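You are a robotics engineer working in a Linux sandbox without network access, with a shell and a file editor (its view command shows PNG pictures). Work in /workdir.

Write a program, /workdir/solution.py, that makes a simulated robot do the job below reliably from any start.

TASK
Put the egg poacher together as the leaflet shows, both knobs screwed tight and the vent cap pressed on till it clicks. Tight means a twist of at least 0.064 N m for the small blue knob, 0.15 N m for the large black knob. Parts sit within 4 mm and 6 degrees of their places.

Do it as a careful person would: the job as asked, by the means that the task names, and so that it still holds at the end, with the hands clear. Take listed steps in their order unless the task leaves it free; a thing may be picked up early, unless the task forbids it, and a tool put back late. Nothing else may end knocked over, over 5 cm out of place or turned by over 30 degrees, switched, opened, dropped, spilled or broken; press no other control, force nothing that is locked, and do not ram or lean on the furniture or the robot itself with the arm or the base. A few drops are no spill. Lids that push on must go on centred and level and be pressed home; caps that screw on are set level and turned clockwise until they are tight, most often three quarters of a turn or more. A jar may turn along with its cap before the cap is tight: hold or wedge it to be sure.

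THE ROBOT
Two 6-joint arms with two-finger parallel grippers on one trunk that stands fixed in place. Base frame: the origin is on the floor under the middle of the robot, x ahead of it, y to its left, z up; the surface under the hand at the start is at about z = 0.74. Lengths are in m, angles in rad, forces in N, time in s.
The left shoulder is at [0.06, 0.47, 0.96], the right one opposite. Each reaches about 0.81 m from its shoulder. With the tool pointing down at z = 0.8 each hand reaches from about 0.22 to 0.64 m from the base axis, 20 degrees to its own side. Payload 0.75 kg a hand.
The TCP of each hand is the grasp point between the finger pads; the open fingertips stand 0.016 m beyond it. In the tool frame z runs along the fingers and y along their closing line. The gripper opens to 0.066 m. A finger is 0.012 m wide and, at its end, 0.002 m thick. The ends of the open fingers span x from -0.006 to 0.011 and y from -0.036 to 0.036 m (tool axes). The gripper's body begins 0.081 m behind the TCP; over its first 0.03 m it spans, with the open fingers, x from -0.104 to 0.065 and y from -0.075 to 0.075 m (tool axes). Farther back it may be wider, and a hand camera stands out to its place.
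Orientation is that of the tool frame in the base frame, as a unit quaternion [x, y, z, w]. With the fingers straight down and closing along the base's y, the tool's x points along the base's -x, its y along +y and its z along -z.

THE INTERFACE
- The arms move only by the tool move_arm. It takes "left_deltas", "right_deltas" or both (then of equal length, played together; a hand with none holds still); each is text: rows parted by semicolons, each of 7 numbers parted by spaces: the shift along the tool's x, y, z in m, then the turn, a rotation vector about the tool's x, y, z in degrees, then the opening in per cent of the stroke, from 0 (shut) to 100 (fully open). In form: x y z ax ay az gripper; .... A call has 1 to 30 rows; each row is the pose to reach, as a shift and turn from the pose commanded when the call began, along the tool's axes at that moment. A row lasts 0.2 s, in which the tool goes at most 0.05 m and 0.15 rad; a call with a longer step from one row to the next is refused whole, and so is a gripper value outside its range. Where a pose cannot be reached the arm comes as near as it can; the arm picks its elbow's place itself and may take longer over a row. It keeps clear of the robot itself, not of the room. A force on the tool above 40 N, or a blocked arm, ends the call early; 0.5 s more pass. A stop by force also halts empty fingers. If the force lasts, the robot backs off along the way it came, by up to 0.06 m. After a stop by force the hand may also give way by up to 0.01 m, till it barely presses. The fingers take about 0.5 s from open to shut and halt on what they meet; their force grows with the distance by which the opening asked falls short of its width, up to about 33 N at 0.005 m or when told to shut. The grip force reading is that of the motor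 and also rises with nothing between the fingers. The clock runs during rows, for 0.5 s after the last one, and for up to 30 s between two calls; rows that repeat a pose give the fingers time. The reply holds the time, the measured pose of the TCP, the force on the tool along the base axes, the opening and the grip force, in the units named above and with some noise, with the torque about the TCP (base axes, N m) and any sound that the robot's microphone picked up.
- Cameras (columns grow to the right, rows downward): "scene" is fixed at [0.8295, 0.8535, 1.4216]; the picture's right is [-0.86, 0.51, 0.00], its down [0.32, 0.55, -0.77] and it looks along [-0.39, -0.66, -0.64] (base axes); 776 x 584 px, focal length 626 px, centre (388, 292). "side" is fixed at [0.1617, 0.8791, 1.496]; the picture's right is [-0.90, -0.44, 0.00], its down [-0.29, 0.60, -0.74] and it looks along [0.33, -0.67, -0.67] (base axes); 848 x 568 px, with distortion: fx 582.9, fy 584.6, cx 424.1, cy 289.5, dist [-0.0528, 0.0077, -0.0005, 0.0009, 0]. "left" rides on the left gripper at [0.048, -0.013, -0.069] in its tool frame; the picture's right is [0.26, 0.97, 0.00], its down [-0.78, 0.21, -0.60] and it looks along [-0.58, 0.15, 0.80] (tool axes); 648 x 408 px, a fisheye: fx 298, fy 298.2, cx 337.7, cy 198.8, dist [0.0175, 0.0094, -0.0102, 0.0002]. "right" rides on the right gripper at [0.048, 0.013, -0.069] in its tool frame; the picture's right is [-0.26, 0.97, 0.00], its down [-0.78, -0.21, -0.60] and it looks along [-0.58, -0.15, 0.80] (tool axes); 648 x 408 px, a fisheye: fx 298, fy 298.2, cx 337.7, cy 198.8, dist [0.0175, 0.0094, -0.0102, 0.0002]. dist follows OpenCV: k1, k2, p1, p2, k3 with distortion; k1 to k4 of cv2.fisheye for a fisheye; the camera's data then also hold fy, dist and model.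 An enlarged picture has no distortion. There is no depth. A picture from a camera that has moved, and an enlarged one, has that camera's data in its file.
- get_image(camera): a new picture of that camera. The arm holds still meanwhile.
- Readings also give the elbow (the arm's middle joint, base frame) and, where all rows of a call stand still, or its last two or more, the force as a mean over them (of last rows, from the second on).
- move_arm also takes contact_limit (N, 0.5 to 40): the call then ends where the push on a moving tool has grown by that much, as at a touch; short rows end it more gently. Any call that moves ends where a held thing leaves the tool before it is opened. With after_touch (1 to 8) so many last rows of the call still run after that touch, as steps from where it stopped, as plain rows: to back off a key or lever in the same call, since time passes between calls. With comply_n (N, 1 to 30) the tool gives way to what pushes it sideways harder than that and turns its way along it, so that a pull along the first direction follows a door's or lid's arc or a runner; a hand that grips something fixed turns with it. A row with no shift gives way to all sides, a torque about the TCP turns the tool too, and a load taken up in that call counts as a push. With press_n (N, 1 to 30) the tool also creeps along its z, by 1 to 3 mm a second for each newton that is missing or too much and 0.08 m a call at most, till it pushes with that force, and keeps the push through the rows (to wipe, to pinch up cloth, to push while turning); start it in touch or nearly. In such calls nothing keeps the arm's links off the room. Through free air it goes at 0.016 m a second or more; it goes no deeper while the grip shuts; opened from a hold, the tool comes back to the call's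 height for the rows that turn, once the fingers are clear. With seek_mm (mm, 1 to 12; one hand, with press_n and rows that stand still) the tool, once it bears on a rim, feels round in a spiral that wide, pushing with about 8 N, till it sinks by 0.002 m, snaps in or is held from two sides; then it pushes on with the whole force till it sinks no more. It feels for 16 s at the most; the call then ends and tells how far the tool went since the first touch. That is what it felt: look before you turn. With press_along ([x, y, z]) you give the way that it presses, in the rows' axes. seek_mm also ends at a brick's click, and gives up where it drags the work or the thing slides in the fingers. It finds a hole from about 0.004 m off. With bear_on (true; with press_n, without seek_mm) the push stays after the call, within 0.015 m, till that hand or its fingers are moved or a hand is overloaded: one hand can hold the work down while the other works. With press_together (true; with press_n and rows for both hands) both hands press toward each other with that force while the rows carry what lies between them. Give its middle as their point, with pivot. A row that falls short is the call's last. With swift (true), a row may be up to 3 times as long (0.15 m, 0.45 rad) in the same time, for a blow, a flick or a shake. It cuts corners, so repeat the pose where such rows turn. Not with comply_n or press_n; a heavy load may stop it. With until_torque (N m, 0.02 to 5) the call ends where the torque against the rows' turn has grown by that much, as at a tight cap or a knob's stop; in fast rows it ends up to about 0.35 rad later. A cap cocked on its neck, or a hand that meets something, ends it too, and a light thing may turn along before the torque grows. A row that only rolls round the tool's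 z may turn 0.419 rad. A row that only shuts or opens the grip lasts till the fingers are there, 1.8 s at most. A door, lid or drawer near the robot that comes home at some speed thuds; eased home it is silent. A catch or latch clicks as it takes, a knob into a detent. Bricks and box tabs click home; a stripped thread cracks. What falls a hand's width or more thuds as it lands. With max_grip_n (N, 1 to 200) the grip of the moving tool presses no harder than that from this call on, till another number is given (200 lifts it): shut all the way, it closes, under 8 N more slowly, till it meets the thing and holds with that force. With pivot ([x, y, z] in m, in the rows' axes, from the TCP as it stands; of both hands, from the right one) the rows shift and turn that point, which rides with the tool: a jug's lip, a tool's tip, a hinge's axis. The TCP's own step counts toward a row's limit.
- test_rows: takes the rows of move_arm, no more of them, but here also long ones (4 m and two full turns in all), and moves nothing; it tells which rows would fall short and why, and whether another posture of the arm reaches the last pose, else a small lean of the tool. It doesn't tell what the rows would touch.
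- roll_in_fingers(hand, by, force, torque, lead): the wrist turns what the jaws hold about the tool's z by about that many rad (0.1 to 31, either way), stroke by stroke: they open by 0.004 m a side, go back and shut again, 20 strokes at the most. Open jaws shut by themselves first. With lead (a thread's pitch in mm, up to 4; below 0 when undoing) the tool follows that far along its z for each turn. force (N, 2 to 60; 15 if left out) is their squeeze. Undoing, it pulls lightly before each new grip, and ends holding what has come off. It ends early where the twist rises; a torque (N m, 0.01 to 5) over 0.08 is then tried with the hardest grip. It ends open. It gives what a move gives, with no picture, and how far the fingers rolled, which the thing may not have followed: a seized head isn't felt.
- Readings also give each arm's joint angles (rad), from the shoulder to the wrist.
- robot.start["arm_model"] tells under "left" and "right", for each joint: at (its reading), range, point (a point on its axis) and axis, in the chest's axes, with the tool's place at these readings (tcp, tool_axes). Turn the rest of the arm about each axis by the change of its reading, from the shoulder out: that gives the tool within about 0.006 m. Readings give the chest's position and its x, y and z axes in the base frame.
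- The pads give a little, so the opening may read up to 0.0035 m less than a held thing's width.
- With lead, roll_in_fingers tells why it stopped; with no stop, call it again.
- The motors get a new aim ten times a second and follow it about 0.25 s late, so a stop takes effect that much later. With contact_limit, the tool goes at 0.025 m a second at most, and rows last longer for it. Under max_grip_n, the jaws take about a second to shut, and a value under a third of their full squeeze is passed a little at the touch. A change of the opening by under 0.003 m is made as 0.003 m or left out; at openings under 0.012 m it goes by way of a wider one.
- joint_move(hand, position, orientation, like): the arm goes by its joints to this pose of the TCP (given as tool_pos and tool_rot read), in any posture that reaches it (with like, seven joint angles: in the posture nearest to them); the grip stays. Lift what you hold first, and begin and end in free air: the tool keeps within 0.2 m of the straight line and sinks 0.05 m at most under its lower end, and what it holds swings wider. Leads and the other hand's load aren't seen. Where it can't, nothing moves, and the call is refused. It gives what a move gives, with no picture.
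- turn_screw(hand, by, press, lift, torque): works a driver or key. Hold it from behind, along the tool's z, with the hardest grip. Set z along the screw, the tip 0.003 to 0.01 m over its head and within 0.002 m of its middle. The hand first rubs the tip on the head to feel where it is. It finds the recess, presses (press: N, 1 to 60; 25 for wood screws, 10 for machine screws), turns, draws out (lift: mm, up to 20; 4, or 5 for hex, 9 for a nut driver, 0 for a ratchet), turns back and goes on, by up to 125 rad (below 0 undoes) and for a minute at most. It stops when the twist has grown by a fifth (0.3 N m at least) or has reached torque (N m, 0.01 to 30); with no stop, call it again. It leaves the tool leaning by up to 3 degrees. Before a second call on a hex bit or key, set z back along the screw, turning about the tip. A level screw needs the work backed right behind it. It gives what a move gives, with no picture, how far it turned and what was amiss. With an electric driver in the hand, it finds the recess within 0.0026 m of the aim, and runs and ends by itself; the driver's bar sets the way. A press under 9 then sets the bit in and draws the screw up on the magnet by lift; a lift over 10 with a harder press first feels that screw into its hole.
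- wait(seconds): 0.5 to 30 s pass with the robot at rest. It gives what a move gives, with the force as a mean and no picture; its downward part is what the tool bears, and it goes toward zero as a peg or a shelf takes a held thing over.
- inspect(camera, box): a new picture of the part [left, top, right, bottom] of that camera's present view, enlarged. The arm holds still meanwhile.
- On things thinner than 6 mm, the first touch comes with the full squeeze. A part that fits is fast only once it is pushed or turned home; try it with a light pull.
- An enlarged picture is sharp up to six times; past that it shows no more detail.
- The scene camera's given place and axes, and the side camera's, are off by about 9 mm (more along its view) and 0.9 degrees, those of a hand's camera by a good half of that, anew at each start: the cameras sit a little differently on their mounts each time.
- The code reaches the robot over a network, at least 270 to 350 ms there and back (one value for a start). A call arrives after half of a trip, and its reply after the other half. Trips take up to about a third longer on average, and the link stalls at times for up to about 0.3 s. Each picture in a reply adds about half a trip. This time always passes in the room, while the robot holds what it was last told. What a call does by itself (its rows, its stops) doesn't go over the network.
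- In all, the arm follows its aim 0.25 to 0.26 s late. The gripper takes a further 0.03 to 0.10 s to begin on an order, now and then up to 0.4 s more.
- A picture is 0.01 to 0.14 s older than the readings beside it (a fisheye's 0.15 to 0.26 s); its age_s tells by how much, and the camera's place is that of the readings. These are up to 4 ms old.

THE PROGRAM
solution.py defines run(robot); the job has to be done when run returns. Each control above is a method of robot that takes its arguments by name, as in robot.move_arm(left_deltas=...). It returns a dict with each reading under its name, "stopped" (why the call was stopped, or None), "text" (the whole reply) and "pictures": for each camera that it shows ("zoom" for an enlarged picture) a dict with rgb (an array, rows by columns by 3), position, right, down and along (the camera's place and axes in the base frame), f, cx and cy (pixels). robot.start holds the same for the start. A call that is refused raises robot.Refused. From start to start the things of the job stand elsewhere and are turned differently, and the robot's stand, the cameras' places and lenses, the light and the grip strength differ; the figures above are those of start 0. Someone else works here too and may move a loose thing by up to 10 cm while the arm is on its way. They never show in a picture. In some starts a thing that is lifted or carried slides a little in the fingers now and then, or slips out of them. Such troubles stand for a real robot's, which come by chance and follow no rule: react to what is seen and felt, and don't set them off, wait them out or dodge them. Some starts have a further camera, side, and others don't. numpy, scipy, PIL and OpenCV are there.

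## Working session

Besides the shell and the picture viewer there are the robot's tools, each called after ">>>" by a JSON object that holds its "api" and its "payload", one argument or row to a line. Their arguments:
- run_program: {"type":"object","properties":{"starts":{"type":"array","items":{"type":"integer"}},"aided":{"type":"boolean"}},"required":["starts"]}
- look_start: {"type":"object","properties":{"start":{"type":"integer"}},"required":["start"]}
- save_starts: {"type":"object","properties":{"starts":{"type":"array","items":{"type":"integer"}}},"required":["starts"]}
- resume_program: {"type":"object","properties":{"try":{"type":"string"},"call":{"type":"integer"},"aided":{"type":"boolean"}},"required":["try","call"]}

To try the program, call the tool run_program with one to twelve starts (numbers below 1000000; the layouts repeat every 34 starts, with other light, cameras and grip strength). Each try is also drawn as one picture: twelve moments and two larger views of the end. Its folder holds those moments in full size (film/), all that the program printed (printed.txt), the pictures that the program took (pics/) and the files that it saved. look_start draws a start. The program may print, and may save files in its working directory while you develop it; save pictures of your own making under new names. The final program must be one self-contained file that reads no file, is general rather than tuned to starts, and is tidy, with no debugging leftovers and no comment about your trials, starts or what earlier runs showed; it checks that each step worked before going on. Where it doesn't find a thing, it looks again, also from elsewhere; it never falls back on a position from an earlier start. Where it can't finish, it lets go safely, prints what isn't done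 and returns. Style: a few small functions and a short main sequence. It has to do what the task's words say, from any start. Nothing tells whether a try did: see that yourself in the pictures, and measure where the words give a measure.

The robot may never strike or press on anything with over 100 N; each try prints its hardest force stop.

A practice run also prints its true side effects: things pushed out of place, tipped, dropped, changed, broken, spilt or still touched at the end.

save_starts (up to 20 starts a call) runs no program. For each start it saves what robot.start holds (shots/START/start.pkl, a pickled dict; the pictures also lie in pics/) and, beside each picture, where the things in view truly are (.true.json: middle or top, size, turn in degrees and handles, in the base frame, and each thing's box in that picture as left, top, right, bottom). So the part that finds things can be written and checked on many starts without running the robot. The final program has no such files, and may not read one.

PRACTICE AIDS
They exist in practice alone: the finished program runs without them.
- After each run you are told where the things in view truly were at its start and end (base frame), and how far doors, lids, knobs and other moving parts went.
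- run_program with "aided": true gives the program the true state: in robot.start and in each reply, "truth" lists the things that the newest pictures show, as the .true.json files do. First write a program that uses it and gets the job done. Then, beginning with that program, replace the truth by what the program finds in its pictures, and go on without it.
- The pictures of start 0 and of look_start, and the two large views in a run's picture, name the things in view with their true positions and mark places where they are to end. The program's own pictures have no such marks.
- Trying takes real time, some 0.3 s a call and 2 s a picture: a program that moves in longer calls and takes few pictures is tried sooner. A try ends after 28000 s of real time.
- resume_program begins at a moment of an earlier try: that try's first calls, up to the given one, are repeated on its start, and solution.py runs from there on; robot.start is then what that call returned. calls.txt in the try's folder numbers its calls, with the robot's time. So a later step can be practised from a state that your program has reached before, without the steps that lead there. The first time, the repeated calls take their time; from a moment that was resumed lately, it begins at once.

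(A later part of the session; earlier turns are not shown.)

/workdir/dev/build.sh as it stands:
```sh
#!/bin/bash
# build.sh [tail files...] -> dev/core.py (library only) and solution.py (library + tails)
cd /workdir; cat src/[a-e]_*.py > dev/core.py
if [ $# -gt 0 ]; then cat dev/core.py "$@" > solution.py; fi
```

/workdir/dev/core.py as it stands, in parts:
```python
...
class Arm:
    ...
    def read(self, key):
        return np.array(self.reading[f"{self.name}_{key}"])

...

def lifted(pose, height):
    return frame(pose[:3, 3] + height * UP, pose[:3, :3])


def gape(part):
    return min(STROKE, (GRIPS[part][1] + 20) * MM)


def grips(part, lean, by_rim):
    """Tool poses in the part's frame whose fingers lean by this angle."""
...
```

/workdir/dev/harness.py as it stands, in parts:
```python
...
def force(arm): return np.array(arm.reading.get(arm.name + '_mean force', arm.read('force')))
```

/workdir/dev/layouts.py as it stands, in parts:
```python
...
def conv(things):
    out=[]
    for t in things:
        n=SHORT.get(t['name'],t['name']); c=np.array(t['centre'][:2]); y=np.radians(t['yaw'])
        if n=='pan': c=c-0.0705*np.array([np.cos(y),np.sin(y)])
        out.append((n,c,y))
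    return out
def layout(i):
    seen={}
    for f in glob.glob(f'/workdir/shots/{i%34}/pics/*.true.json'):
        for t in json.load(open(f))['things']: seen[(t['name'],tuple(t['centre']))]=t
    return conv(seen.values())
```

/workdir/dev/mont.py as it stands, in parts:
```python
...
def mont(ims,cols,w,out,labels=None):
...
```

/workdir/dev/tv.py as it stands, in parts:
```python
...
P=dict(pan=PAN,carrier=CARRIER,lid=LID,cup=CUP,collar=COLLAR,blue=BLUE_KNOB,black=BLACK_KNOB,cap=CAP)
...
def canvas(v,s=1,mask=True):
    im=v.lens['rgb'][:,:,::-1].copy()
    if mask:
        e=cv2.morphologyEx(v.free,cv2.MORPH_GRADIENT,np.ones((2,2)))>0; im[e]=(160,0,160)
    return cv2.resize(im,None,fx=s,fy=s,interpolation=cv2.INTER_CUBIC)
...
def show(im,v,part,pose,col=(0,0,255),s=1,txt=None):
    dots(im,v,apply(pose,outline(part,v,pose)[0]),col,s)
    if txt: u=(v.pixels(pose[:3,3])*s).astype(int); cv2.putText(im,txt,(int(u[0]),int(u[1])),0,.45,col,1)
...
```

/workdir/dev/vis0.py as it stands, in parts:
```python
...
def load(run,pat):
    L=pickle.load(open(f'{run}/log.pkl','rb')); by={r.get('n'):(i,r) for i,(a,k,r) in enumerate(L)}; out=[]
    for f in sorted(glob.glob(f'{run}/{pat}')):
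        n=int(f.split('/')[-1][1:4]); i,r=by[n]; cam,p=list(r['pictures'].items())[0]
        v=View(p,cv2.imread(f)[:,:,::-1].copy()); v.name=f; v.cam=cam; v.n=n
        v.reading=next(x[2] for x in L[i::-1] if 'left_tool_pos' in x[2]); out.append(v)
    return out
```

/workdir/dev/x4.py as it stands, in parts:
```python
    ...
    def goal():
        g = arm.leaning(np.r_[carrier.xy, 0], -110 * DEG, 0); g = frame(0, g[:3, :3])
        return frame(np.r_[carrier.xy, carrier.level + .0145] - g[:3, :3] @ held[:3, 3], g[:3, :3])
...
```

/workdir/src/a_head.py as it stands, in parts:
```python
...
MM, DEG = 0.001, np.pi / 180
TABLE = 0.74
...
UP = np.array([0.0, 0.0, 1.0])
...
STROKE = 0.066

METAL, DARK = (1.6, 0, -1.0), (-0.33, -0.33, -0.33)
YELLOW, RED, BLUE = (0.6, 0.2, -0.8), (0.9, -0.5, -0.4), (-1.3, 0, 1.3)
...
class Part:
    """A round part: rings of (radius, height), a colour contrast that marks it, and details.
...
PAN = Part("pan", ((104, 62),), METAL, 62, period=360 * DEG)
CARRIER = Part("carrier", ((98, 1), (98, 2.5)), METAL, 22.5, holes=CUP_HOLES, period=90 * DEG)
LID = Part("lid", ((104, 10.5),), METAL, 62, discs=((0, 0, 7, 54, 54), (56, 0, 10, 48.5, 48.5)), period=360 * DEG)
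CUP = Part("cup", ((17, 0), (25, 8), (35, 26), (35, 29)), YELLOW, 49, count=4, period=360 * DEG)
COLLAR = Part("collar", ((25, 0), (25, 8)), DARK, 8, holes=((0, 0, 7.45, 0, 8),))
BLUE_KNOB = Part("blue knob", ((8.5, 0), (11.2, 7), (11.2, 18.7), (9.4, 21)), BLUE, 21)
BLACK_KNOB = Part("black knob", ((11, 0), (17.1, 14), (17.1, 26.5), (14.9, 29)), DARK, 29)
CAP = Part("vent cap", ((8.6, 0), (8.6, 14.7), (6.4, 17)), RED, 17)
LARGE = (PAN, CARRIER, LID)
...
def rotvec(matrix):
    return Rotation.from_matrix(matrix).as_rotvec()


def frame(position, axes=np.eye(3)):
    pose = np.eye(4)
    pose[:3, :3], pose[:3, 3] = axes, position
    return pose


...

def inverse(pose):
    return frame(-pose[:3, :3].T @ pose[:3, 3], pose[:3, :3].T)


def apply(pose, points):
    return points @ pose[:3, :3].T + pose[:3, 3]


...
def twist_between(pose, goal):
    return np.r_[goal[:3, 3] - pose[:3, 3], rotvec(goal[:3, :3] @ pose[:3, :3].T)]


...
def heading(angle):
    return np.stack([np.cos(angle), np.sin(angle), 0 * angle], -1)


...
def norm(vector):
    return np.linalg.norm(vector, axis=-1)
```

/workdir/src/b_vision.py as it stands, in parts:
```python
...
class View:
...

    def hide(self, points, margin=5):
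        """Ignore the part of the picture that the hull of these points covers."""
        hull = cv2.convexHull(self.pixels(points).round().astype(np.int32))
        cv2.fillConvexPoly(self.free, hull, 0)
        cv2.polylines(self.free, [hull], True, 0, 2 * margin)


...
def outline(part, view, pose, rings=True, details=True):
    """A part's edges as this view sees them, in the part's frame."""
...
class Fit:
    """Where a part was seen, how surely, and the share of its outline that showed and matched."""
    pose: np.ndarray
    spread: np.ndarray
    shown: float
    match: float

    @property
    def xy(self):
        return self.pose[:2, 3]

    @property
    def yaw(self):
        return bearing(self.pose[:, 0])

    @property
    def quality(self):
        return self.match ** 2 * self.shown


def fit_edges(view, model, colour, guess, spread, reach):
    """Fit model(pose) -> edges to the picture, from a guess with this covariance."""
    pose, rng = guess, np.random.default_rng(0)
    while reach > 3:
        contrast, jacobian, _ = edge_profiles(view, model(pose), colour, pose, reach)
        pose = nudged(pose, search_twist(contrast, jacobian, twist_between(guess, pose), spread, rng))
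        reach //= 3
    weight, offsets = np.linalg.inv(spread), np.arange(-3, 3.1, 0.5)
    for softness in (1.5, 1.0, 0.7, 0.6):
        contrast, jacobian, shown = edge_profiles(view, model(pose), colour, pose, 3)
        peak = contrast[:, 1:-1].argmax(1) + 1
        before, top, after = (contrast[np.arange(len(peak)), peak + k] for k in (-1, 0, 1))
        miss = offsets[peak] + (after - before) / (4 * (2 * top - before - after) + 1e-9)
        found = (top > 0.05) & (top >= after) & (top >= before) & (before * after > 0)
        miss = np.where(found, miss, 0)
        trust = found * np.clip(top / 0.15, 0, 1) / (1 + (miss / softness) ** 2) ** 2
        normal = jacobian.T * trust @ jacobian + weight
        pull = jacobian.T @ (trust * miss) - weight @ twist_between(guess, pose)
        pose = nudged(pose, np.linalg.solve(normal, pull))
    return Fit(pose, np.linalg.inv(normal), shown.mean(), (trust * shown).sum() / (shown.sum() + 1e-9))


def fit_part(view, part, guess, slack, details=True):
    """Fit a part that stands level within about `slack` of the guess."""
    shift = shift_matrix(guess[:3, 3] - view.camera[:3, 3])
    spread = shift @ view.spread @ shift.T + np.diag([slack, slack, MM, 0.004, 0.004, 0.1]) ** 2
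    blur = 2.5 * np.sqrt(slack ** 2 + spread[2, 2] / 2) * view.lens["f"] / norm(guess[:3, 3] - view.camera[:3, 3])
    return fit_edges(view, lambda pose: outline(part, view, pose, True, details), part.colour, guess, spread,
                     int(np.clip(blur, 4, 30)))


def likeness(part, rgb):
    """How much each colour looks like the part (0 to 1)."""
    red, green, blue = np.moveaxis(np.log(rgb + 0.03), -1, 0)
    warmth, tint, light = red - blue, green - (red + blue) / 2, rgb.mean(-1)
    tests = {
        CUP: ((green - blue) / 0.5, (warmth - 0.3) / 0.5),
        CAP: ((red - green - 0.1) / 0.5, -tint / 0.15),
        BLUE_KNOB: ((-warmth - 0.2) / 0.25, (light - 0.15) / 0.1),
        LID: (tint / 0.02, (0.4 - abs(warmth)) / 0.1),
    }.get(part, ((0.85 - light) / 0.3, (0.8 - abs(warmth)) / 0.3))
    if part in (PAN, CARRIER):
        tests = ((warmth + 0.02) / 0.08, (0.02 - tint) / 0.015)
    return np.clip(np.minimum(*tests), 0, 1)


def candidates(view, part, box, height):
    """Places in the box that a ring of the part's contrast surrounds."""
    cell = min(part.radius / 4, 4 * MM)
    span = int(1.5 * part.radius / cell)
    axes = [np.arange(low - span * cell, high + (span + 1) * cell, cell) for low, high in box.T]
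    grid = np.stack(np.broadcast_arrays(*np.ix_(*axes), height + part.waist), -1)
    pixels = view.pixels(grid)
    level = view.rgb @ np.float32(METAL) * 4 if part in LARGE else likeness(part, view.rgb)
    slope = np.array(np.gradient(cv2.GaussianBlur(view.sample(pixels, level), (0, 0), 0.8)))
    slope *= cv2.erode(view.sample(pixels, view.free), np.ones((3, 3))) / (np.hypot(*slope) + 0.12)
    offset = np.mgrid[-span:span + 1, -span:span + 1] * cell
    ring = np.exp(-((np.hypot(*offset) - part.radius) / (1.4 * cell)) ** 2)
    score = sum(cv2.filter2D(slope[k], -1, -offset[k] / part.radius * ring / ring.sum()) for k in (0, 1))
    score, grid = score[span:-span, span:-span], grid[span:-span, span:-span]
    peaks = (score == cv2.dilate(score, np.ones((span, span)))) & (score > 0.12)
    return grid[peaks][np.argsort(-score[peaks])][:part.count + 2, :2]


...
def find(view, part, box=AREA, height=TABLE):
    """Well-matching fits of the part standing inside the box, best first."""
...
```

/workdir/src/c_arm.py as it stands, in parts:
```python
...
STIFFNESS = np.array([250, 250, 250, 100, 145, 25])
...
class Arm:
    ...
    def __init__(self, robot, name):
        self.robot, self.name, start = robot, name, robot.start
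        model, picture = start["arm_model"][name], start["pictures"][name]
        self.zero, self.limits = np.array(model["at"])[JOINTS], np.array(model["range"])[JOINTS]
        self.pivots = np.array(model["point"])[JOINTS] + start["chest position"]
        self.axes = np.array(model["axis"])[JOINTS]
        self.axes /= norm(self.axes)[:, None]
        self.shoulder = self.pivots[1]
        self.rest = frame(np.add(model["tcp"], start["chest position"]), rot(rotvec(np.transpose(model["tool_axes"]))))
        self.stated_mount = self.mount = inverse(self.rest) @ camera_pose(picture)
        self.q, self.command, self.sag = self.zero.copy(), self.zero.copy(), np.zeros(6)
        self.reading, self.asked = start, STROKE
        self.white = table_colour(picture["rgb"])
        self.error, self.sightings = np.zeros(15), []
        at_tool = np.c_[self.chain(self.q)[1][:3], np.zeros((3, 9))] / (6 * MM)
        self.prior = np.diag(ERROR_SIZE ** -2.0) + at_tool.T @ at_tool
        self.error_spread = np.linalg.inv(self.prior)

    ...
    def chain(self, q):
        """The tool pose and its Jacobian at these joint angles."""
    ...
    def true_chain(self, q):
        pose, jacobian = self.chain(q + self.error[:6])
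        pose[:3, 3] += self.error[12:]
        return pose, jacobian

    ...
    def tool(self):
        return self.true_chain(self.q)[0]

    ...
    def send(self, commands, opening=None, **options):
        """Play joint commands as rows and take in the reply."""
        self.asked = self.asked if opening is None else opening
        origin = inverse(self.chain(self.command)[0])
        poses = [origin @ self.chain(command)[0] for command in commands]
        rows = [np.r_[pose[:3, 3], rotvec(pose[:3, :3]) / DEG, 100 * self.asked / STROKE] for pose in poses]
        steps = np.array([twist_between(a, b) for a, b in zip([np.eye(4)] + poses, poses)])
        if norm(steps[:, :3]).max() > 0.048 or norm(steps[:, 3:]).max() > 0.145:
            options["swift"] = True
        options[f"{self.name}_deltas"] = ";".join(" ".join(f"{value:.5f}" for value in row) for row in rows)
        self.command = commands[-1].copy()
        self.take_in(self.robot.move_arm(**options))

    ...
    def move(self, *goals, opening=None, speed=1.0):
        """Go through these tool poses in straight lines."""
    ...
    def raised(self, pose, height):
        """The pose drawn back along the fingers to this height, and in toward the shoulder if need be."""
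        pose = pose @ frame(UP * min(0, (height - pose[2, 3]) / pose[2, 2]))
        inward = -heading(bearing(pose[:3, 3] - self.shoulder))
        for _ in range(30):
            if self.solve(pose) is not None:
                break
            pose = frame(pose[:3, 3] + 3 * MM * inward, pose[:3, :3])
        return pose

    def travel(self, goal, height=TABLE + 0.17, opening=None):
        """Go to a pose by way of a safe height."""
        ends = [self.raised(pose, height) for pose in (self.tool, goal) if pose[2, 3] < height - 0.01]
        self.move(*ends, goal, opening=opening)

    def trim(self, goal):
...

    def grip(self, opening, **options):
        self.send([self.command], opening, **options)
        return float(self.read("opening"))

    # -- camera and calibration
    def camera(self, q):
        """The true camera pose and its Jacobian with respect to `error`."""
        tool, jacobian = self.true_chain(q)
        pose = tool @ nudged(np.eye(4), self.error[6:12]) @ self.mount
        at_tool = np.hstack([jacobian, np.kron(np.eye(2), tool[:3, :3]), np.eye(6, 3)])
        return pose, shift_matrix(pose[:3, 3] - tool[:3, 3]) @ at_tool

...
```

View /tmp/a.png

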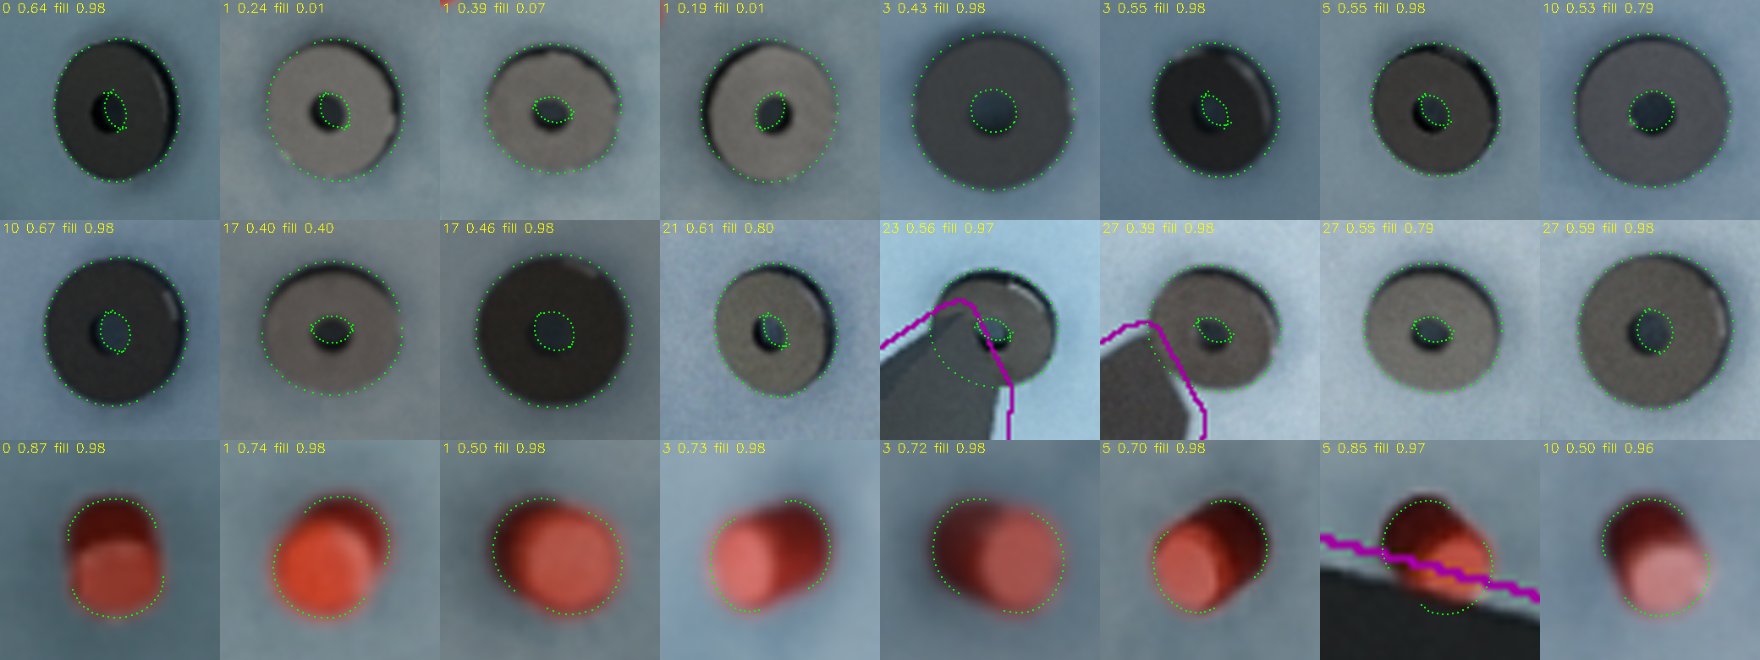

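```bash
cd /workdir; export OMP_NUM_THREADS=1; python3 - <<'EOF'
import re
s=open('src/a_head.py').read()
s=s.replace('METAL, DARK = (1.6, 0, -1.0), (-0.33, -0.33, -0.33)','METAL, DARK, BLACK = (1.6, 0, -1.0), (-0.33, -0.33, -0.33), (0.6, -0.3, -1.2)')
s=re.sub(r'COLLAR = Part.*','COLLAR = Part("collar", ((25, 0), (25, 7.3), (24.3, 8)), BLACK, 8)',s)
s=s.replace('(14.9, 29)), DARK','(14.9, 29)), BLACK').replace('((8.6, 0), (8.6, 14.7), (6.4, 17))','((8.6, 0.3), (8.6, 14.3), (6.4, 16.7))')
open('src/a_head.py','w').write(s)
s=open('src/b_vision.py').read()
s=s.replace('''    tests = {
        CUP: ((green - blue) / 0.5, (warmth - 0.3) / 0.5),
        CAP: ((red - green - 0.1) / 0.5, -tint / 0.15),
        BLUE_KNOB: ((-warmth - 0.2) / 0.25, (light - 0.15) / 0.1),
        LID: (tint / 0.02, (0.4 - abs(warmth)) / 0.1),
    }.get(part, ((0.85 - light) / 0.3, (0.8 - abs(warmth)) / 0.3))
    if part in (PAN, CARRIER):
        tests = ((warmth + 0.02) / 0.08, (0.02 - tint) / 0.015)
    return np.clip(np.minimum(*tests), 0, 1)
''','''    metal = ((warmth + 0.02) / 0.08, (0.02 - tint) / 0.015)
    black = ((0.85 - light) / 0.3 + np.maximum(warmth, 0) / 0.2, (0.8 - abs(warmth)) / 0.3)
    tests = {
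        PAN: metal, CARRIER: metal, COLLAR: black, BLACK_KNOB: black,
        CUP: ((green - blue) / 0.5, (warmth - 0.3) / 0.5),
        CAP: ((red - green - 0.1) / 0.5, -tint / 0.15),
        BLUE_KNOB: ((-warmth - 0.2) / 0.25, (light - 0.15) / 0.1),
        LID: (tint / 0.02, (0.4 - abs(warmth)) / 0.1)}
    return np.clip(np.minimum(*tests[part]), 0, 1)
''')
open('src/b_vision.py','w').write(s)
EOF
bash dev/build.sh; cat > /tmp/t14.py <<'EOF'
import sys; sys.path.insert(0,'/workdir/dev')
from tv import *
V=pickle.load(open('/tmp/V.pkl','rb')); N={v:k for k,v in P.items()}
for s in sorted({x[0] for x in V}):
    vs=[v for a,n,v in V if a==s]; o=''
    for part in (COLLAR,BLACK_KNOB,CAP,BLUE_KNOB):
        c=[x[1] for x in layout(s) if x[0]==N[part]]
        fits=[f for v in vs for f in find(v,part)]
        good=[f for f in fits if c and norm(f.xy-c[0])<.025]; bad=[f for f in fits if not any(f is g for g in good)]
        free=[f for f in bad if all(norm(f.xy-x[1])>(.12 if x[0] in('pan','lid','carrier') else .04) for x in layout(s) if x[0]!='leaflet' and x[0] not in ('collar','black'))]
        o+=' | %s %s bad %d %s'%(N[part],' '.join('%.2f'%f.match for f in good),len(bad),' '.join('%.2f@%d,%d'%(f.match,*(f.xy*100)) for f in free if f.match>.33))
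    print(s,o)
EOF
python3 /tmp/t14.py
```

```text
0  | collar 0.92 0.97 bad 2  | black 0.69 0.85 0.80 0.79 0.83 bad 1  | cap 0.52 0.49 0.74 0.68 0.68 0.61 0.78 0.73 0.84 0.96 0.86 bad 0  | blue 0.73 0.80 0.90 bad 0 
1  | collar 0.62 0.83 0.90 0.51 0.83 0.54 bad 3  | black 0.38 0.82 0.59 0.76 bad 4 0.34@62,-32 | cap 0.66 0.53 0.46 0.60 0.51 0.76 0.42 bad 0  | blue 0.77 0.78 bad 0 
3  | collar 0.76 0.77 0.76 bad 0  | black 0.67 0.58 0.61 0.75 0.80 bad 0  | cap 0.60 0.51 0.39 0.36 0.76 0.79 bad 0  | blue 0.79 0.75 0.76 0.72 bad 0 
5  | collar 0.93 0.92 0.87 0.85 bad 1  | black 0.85 0.78 0.78 0.77 bad 2 0.39@71,-29 | cap 0.56 0.53 0.61 0.65 0.83 0.74 0.89 bad 1 0.54@17,53 | blue 0.64 0.90 bad 0 
10  | collar 0.67 0.92 0.86 0.93 0.93 bad 0  | black 0.66 bad 5 0.33@82,48 | cap 0.61 0.79 0.85 0.58 bad 0  | blue 0.57 0.76 0.77 0.46 0.70 bad 0 
14  | collar 0.73 0.91 bad 2 0.38@37,-57 | black 0.48 0.73 0.45 0.78 0.75 0.83 bad 3 0.34@72,-28 0.52@76,14 | cap 0.38 0.62 0.68 0.80 0.51 0.51 bad 1 0.36@18,53 | blue 0.73 0.61 0.73 0.45 bad 0 
17  | collar 0.64 0.73 0.79 0.52 0.74 0.78 0.63 bad 1  | black 0.48 0.34 0.68 0.69 0.60 bad 5 0.40@44,-43 | cap 0.64 0.58 0.31 0.48 0.84 0.64 0.51 0.51 bad 0  | blue 0.69 0.89 0.84 bad 0 
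21  | collar 0.76 0.62 0.87 0.91 0.90 bad 3 0.35@70,-77 | black 0.67 0.58 bad 5 0.40@67,-65 0.34@39,-63 0.34@40,-64 | cap 0.75 0.89 bad 1  | blue 0.75 0.69 0.84 0.75 0.84 bad 0 
23  | collar 0.80 0.84 0.84 0.79 0.73 bad 3  | black 0.76 0.56 bad 5 0.35@70,-63 0.39@77,-32 0.36@55,-64 | cap 0.58 0.71 0.92 bad 0  | blue 0.73 0.74 0.81 0.63 0.85 bad 0 
27  | collar 0.69 0.60 0.64 0.77 0.90 0.90 bad 4 0.46@78,-59 | black 0.47 0.40 0.60 bad 5 0.39@75,-48 0.34@41,-54 | cap 0.52 0.38 0.30 0.81 0.42 0.71 bad 1  | blue 0.68 0.82 0.74 bad 0 
30  | collar 0.91 0.89 0.88 bad 4 0.35@29,-22 0.33@67,-63 | black 0.64 0.75 0.77 bad 6 0.39@63,-85 | cap 0.46 0.71 0.68 0.72 bad 4 0.39@18,49 0.69@72,-61 0.69@74,-66 | blue 0.82 0.94 bad 1 
33  | collar 0.49 0.78 0.74 0.65 0.89 0.85 bad 2  | black 0.50 bad 5 0.35@59,-43 0.41@58,-47 | cap 0.49 0.38 0.34 0.62 0.65 0.74 0.69 bad 0  | blue 0.80 0.57 0.91 0.47 bad 0 
```

```bash
cd /workdir; export OMP_NUM_THREADS=1; cat > /tmp/t15.py <<'EOF'
import sys; sys.path.insert(0,'/workdir/dev')
from tv import *
V=pickle.load(open('/tmp/V.pkl','rb')); ims=[]
for s,n,v in V:
    for nm,c,y in conv(v.truth or []):
        d=min([norm(c-x[1]) for x in layout(s) if x[0]==nm]+[9])
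        if d>.003: print(s,n,nm,c*1000,round(d,3))
    if s in(30,):
        for f in find(v,CAP):
            if norm(f.xy-[x[1] for x in layout(s) if x[0]=='cap'][0])>.03:
                im=canvas(v); show(im,v,CAP,f.pose,col=(0,255,0),txt='%d %.2f'%(n,f.match)); ims.append(im)
mont(ims,2,648,'/tmp/a.png')
EOF
python3 /tmp/t15.py | head -30
```

```text
0 6 leaflet [822. 170.] 9
0 8 leaflet [822. 170.] 9
0 10 leaflet [822. 170.] 9
0 12 leaflet [822. 170.] 9
1 6 leaflet [822. 220.] 9
1 8 leaflet [822. 220.] 9
1 10 leaflet [822. 220.] 9
1 12 leaflet [822. 220.] 9
1 14 leaflet [822. 220.] 9
3 6 leaflet [822. 120.] 9
3 8 leaflet [822. 120.] 9
3 10 leaflet [822. 120.] 9
5 6 leaflet [822.  20.] 9
5 10 leaflet [822.  20.] 9
5 21 leaflet [822.  20.] 9
5 25 leaflet [822.  20.] 9
14 6 leaflet [822.  20.] 9
14 10 leaflet [822.  20.] 9
14 21 leaflet [822.  20.] 9
14 25 leaflet [822.  20.] 9
17 8 leaflet [872. 170.] 9
17 10 leaflet [872. 170.] 9
21 6 leaflet [822. -80.] 9
21 21 leaflet [822. -80.] 9
21 23 leaflet [822. -80.] 9
21 25 leaflet [822. -80.] 9
23 25 leaflet [872. -30.] 9
27 6 leaflet [822.  20.] 9
27 10 leaflet [822.  20.] 9
27 21 leaflet [822.  20.] 9
```

View /tmp/a.png

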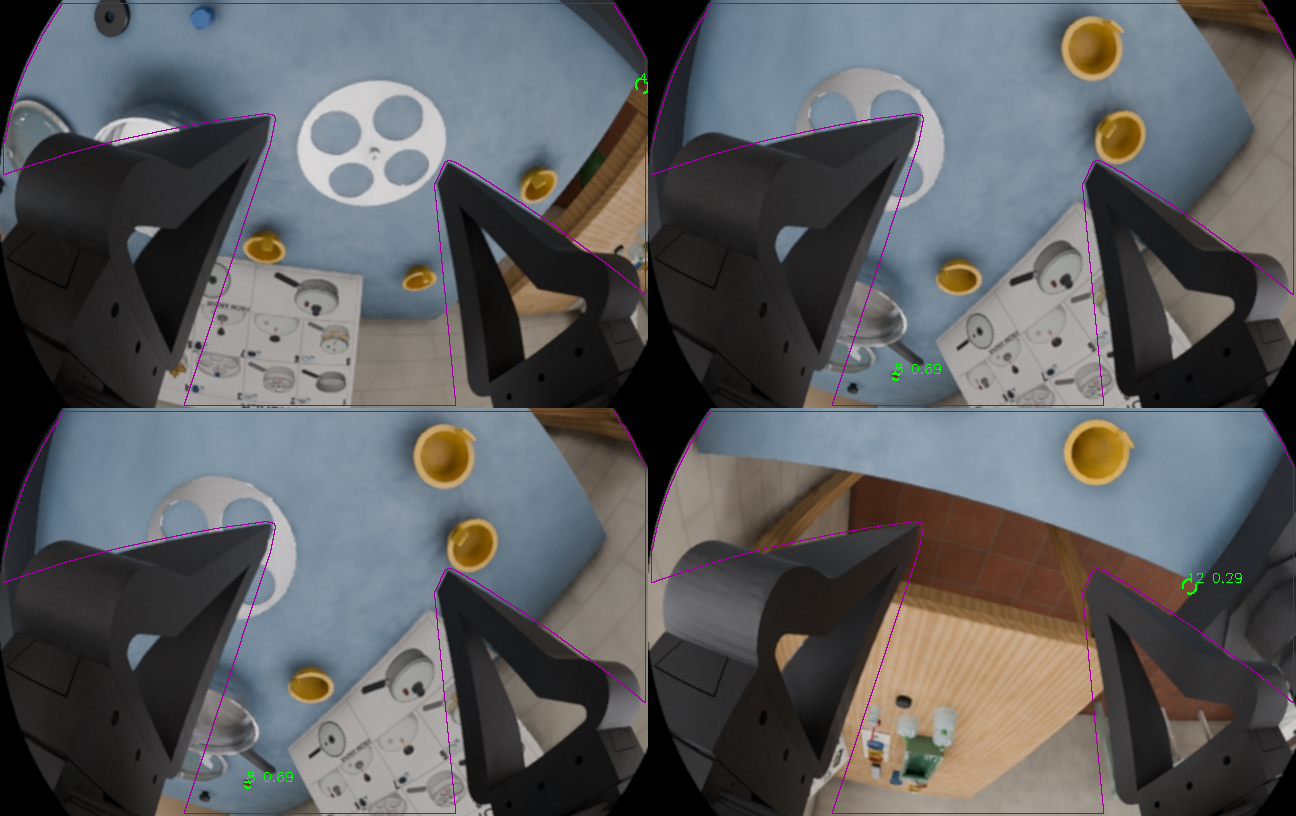

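```bash
cd /workdir; cat runs/010_start0/printed.txt runs/010_start10/printed.txt | cut -c1-170 | head -30; cat runs/011_start0/printed.txt | cut -c1-170 | head -24
```

```text
[29] checkpoint survey
[29] pan [516.3  -1.2] -50.99999999999999
[32] left sight True [516.1  -1.2]
[33] in miss mm [-2.6  4.3 -1.5] deg [ 0.2 -0.2  0.3] F [-1.1 -1.6  2.4]
[34] dragged miss mm [ -1.8 -11.2   1.5] deg [ 0.4  0.9 -0.4] F [ 6.  -8.1 -3. ]
[39] sight True [320.3  50.9] pan [369.   2. 771.] y-40.0 t0
[42] right sight True [317.2  45.1]
[43] in miss mm [-3.  -1.6 -2.4] deg [-0.5  0.2  0. ] F [1.9 2.7 2.4]
[44] dragged miss mm [ 3.  -2.2  5.6] deg [ 0.1 -0.1 -0.1] F [ 7.  12.9 -3.3]
[49] sight True [317.6  40.2] pan [370.  -2. 771.] y-40.0 t0
[49] checkpoint dragged
[52] sight True [321.2  46.1] -41.99999999999999
[54] sight True [320.8  46.6] -41.99999999999999
[56] sight True [320.7  46.3] -41.99999999999999
Traceback (most recent call last):
  File "solution.py", line 956, in guarded
    try: main(robot)
         ~~~~^^^^^^^
  File "solution.py", line 995, in main
    held, width = pick(bench, arm, carrier, lambda: best_grip(bench, arm, carrier, 20))
                  ~~~~^^^^^^^^^^^^^^^^^^^^^^^^^^^^^^^^^^^^^^^^^^^^^^^^^^^^^^^^^^^^^^^^^
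  File "solution.py", line 885, in pick
    arm.travel(arm.raised(thing.pose @ choose(), TABLE + (0.17 if part in LARGE else 0.13)), opening=STROKE)
                                       ~~~~~~^^
  File "solution.py", line 995, in <lambda>
    held, width = pick(bench, arm, carrier, lambda: best_grip(bench, arm, carrier, 20))
                                                    ~~~~~~~~~^^^^^^^^^^^^^^^^^^^^^^^^^
  File "solution.py", line 844, in best_grip
    for grip in grips(thing.part, lean, by_rim) + grips(thing.part, -lean, by_rim) * (0 < lean < 21 * DEG):
                                                  ~~~~~~~~~~~~~~~~~~~~~~~~~~~~~~~~~^~~~~~~~~~~~~~~~~~~~~~~
restored /workdir/runs/010_start0/state_dragged.pkl 49
[53] sight True [320.7  46.3] -41.99999999999999
[62] width 0.0151 held [ 2.5 -0.2 20.2] grip 33.5 F [1.1 0.5 4.8]
[63] lifted 0.0151 [ 6.6 -2.6 -5.7]
[64] in hand [-0.2  0.4 -0.3  0.1  0.   0.1] 0.5563990351537783 0.44396551724137934
[65] over miss mm [ 0.8 -4.1 -2. ] deg [-0.5  0.3  0.3] F [-4.3  7.3 -0.5]
[66] in hand [ 0.2  0.2 -0.   0.1 -0.2  0.3] 0.5131176881637552 0.4525862068965517
[67] h 0.02 miss mm [ -0.1   0.  -19.1] deg [-0.2  0.6 -0.3] F [-4.2  7.2 -0.5]
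[68] h 0.014 miss mm [ -1.    1.7 -15. ] deg [-0.1  0.7 -0.1] F [-4.6  6.9  0.2]
[70] h 0.008 miss mm [ -0.5   1.1 -10.4] deg [-0.6  0.4  0. ] F [-4.9 10.   2.2]
[71] h 0.002 miss mm [-1.6  2.7 -3.9] deg [-0.1  0.7  0.3] F [ 1.2 -0.2 11.3]
[72] h -0.003 miss mm [-0.6  1.3  3.7] deg [-0.1  0.8 -0.2] F [ 2.5 -3.8  9.5]
[77] pan [371.  -4. 771.] y-39.0 t0 | carrier [316.  39. 797.] y-41.0 t0
[77] checkpoint carrier
```

```bash
cd /workdir; python3 - <<'EOF'
s=open('src/b_vision.py').read()
s=s.replace('''    shown: float
    match: float

''','''    shown: float
    match: float
    distance: float

''').replace("return self.match ** 2 * self.shown","return self.match ** 2 * self.shown * 0.25 / max(self.distance, 0.25)")
s=s.replace("    return Fit(pose, np.linalg.inv(normal), shown.mean(), (trust * shown).sum() / (shown.sum() + 1e-9))",
"    match = (trust * shown).sum() / (shown.sum() + 1e-9)\n    return Fit(pose, np.linalg.inv(normal), shown.mean(), match, norm(pose[:3, 3] - view.camera[:3, 3]))")
s=s.replace('''    return fit_edges(view, lambda pose: outline(part, view, pose, True, details), part.colour, guess, spread,
                     int(np.clip(blur, 4, 30)))''','''    colour = DARK if part.colour is BLACK and guess[2, 3] > TABLE + 0.02 else part.colour
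    return fit_edges(view, lambda pose: outline(part, view, pose, True, details), colour, guess, spread,
                     int(np.clip(blur, 4, 30)))''')
s=s.replace("    peaks = (score == cv2.dilate(score, np.ones((span, span)))) & (score > 0.12)\n","    peaks = (score == cv2.dilate(score, np.ones((span, span)))) & (score > 0.12) & (norm(grid - view.camera[:3, 3]) < 0.6)\n")
s=s.replace('''    def hide(self, points, margin=5):''','''    def hide_part(self, part, pose):
        around = heading(np.arange(0, 360, 15) * DEG)
        rings = (*part.rings, (part.rings[-1][0], part.height))
        self.hide(apply(pose, np.vstack([r * around + z * UP for r, z in rings]) * MM))

    def hide(self, points, margin=5):''')
open('src/b_vision.py','w').write(s)

s=open('src/c_arm.py').read()
s=s.replace('''        self.reading, self.asked = start, STROKE
''','''        self.reading, self.asked = start, STROKE
        self.load, self.held = None, np.eye(4)
        self.clockwise = np.eye(6)[5] * np.sign(self.axes[5] @ self.rest[:3, 2])
''')
s=s.replace('''        """Play joint commands as rows and take in the reply."""
        self.asked = self.asked if opening is None else opening
        origin = inverse(self.chain(self.command)[0])
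        poses = [origin @ self.chain(command)[0] for command in commands]
        rows = [np.r_[pose[:3, 3], rotvec(pose[:3, :3]) / DEG, 100 * self.asked / STROKE] for pose in poses]
        steps = np.array([twist_between(a, b) for a, b in zip([np.eye(4)] + poses, poses)])
        if norm(steps[:, :3]).max() > 0.048 or norm(steps[:, 3:]).max() > 0.145:
            options["swift"] = True
        options[f"{self.name}_deltas"] = ";".join(" ".join(f"{value:.5f}" for value in row) for row in rows)
        self.command = commands[-1].copy()
''','''        """Play joint commands as rows and take in the reply."""
        self.asked = self.asked if opening is None else opening
        origin = inverse(self.chain(self.command)[0])
        poses = [origin @ self.chain(command)[0] for command in commands]
        rows = [np.r_[pose[:3, 3], rotvec(pose[:3, :3]) / DEG, 100 * self.asked / STROKE] for pose in poses]
        steps = np.array([twist_between(a, b) for a, b in zip([np.eye(4)] + poses, poses)])
        if norm(steps[:, :3]).max() > 0.048 or norm(steps[:, 3:]).max() > 0.145:
            options["swift"] = True
        options[f"{self.name}_deltas"] = ";".join(" ".join(f"{value:.5f}" for value in row) for row in rows)
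        self.command = commands[-1].copy()
''')
s=s.replace('''        """The pose drawn back along the fingers to this height, and in toward the shoulder if need be."""
        pose = pose @ frame(UP * min(0, (height - pose[2, 3]) / pose[2, 2]))
''','''        """The pose lifted to this height, and drawn in toward the shoulder if need be."""
        pose = lifted(pose, max(0, height - pose[2, 3]))
''')
s=s.replace('''        ends = [self.raised(pose, height) for pose in (self.tool, goal) if pose[2, 3] < height - 0.01]
        self.move(*ends, goal, opening=opening)
''','''        far = norm(goal[:2, 3] - self.tool[:2, 3]) > 0.01
        ends = [self.raised(pose, height) for pose in (self.tool, goal) if far and pose[2, 3] < height - 0.01]
        self.move(*ends, goal, opening=opening)
''')
s=s.replace('''    def grip(self, opening, **options):
        self.send([self.command], opening, **options)
        return float(self.read("opening"))
''','''    def grip(self, opening):
        self.send([self.command], opening)
        return float(self.read("opening"))

    def push(self, newtons):
        """The change of the joint command that makes the soft arm press straight down with this force."""
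        return self.true_chain(self.q)[1][2] * -newtons / STIFFNESS

    def glide(self, change, rows, **options):
        """Change the joint command evenly; True if it ran without a stop."""
        self.send([self.command + change * share for share in np.linspace(0, 1, rows + 1)[1:]], **options)
        return not self.reading["stopped"]

    def seek(self, width, newtons):
        """Press down and feel round for a hole."""
        self.send([self.command] * 3, press_n=newtons, seek_mm=width, press_along=list(-self.tool[2, :3]))
        self.command = self.q + self.sag + (0 if self.reading["stopped"] else self.push(newtons))
''')
open('src/c_arm.py','w').write(s)

s=open('src/a_head.py').read()
s=s.replace('''def inverse(pose):''','''def lifted(pose, height):
    return frame(pose[:3, 3] + height * UP, pose[:3, :3])


def backed(pose, distance):
    return pose @ frame(-distance * UP)


def inverse(pose):''')
open('src/a_head.py','w').write(s)
EOF
grep -n "rotvec(pose" src/c_arm.py; python3 - <<'EOF'
import pickle
L=pickle.load(open('/workdir/runs/016_start0/log.pkl','rb'))
for n,k,r in L[1:40]:
    if n=='move_arm' and k.get('swift'): print(k['left_deltas'].replace(';','\n'), r['text'][-300:] if 0 else '', r['left_joint angles']); break
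EOF
```

```text
105:        rows = [np.r_[pose[:3, 3], rotvec(pose[:3, :3]) / DEG, 100 * self.asked / STROKE] for pose in poses]
-0.00001 0.00005 0.00000 -0.01796 0.00010 -22.34528 60.60606
0.00001 0.00010 -0.00000 -0.03591 0.00020 -44.69056 60.60606
0.00004 0.00015 -0.00000 -0.05387 0.00029 -67.03584 60.60606
0.00009 0.00017 -0.00000 -0.07182 0.00039 -89.38112 60.60606
0.00014 0.00018 -0.00000 -0.08978 0.00049 -111.72641 60.60606
0.00019 0.00016 -0.00000 -0.10773 0.00059 -134.07169 60.60606
0.00023 0.00013 -0.00000 -0.12569 0.00068 -156.41697 60.60606
0.00026 0.00008 -0.00000 -0.14365 0.00078 -178.76225 60.60606
0.00027 0.00003 -0.00000 0.12768 -0.00069 158.89235 60.60606
0.00025 -0.00002 -0.00000 0.10972 -0.00060 136.54707 60.60606
0.00022 -0.00006 -0.00000 0.09177 -0.00050 114.20179 60.60606
0.00018 -0.00009 -0.00000 0.07381 -0.00040 91.85651 60.60606
0.00012 -0.00010 -0.00000 0.05586 -0.00030 69.51123 60.60606
0.00007 -0.00008 -0.00000 0.03790 -0.00021 47.16595 60.60606  [1.018, 0.667, 0.0, 1.386, 0.035, 1.096, 2.791]
```

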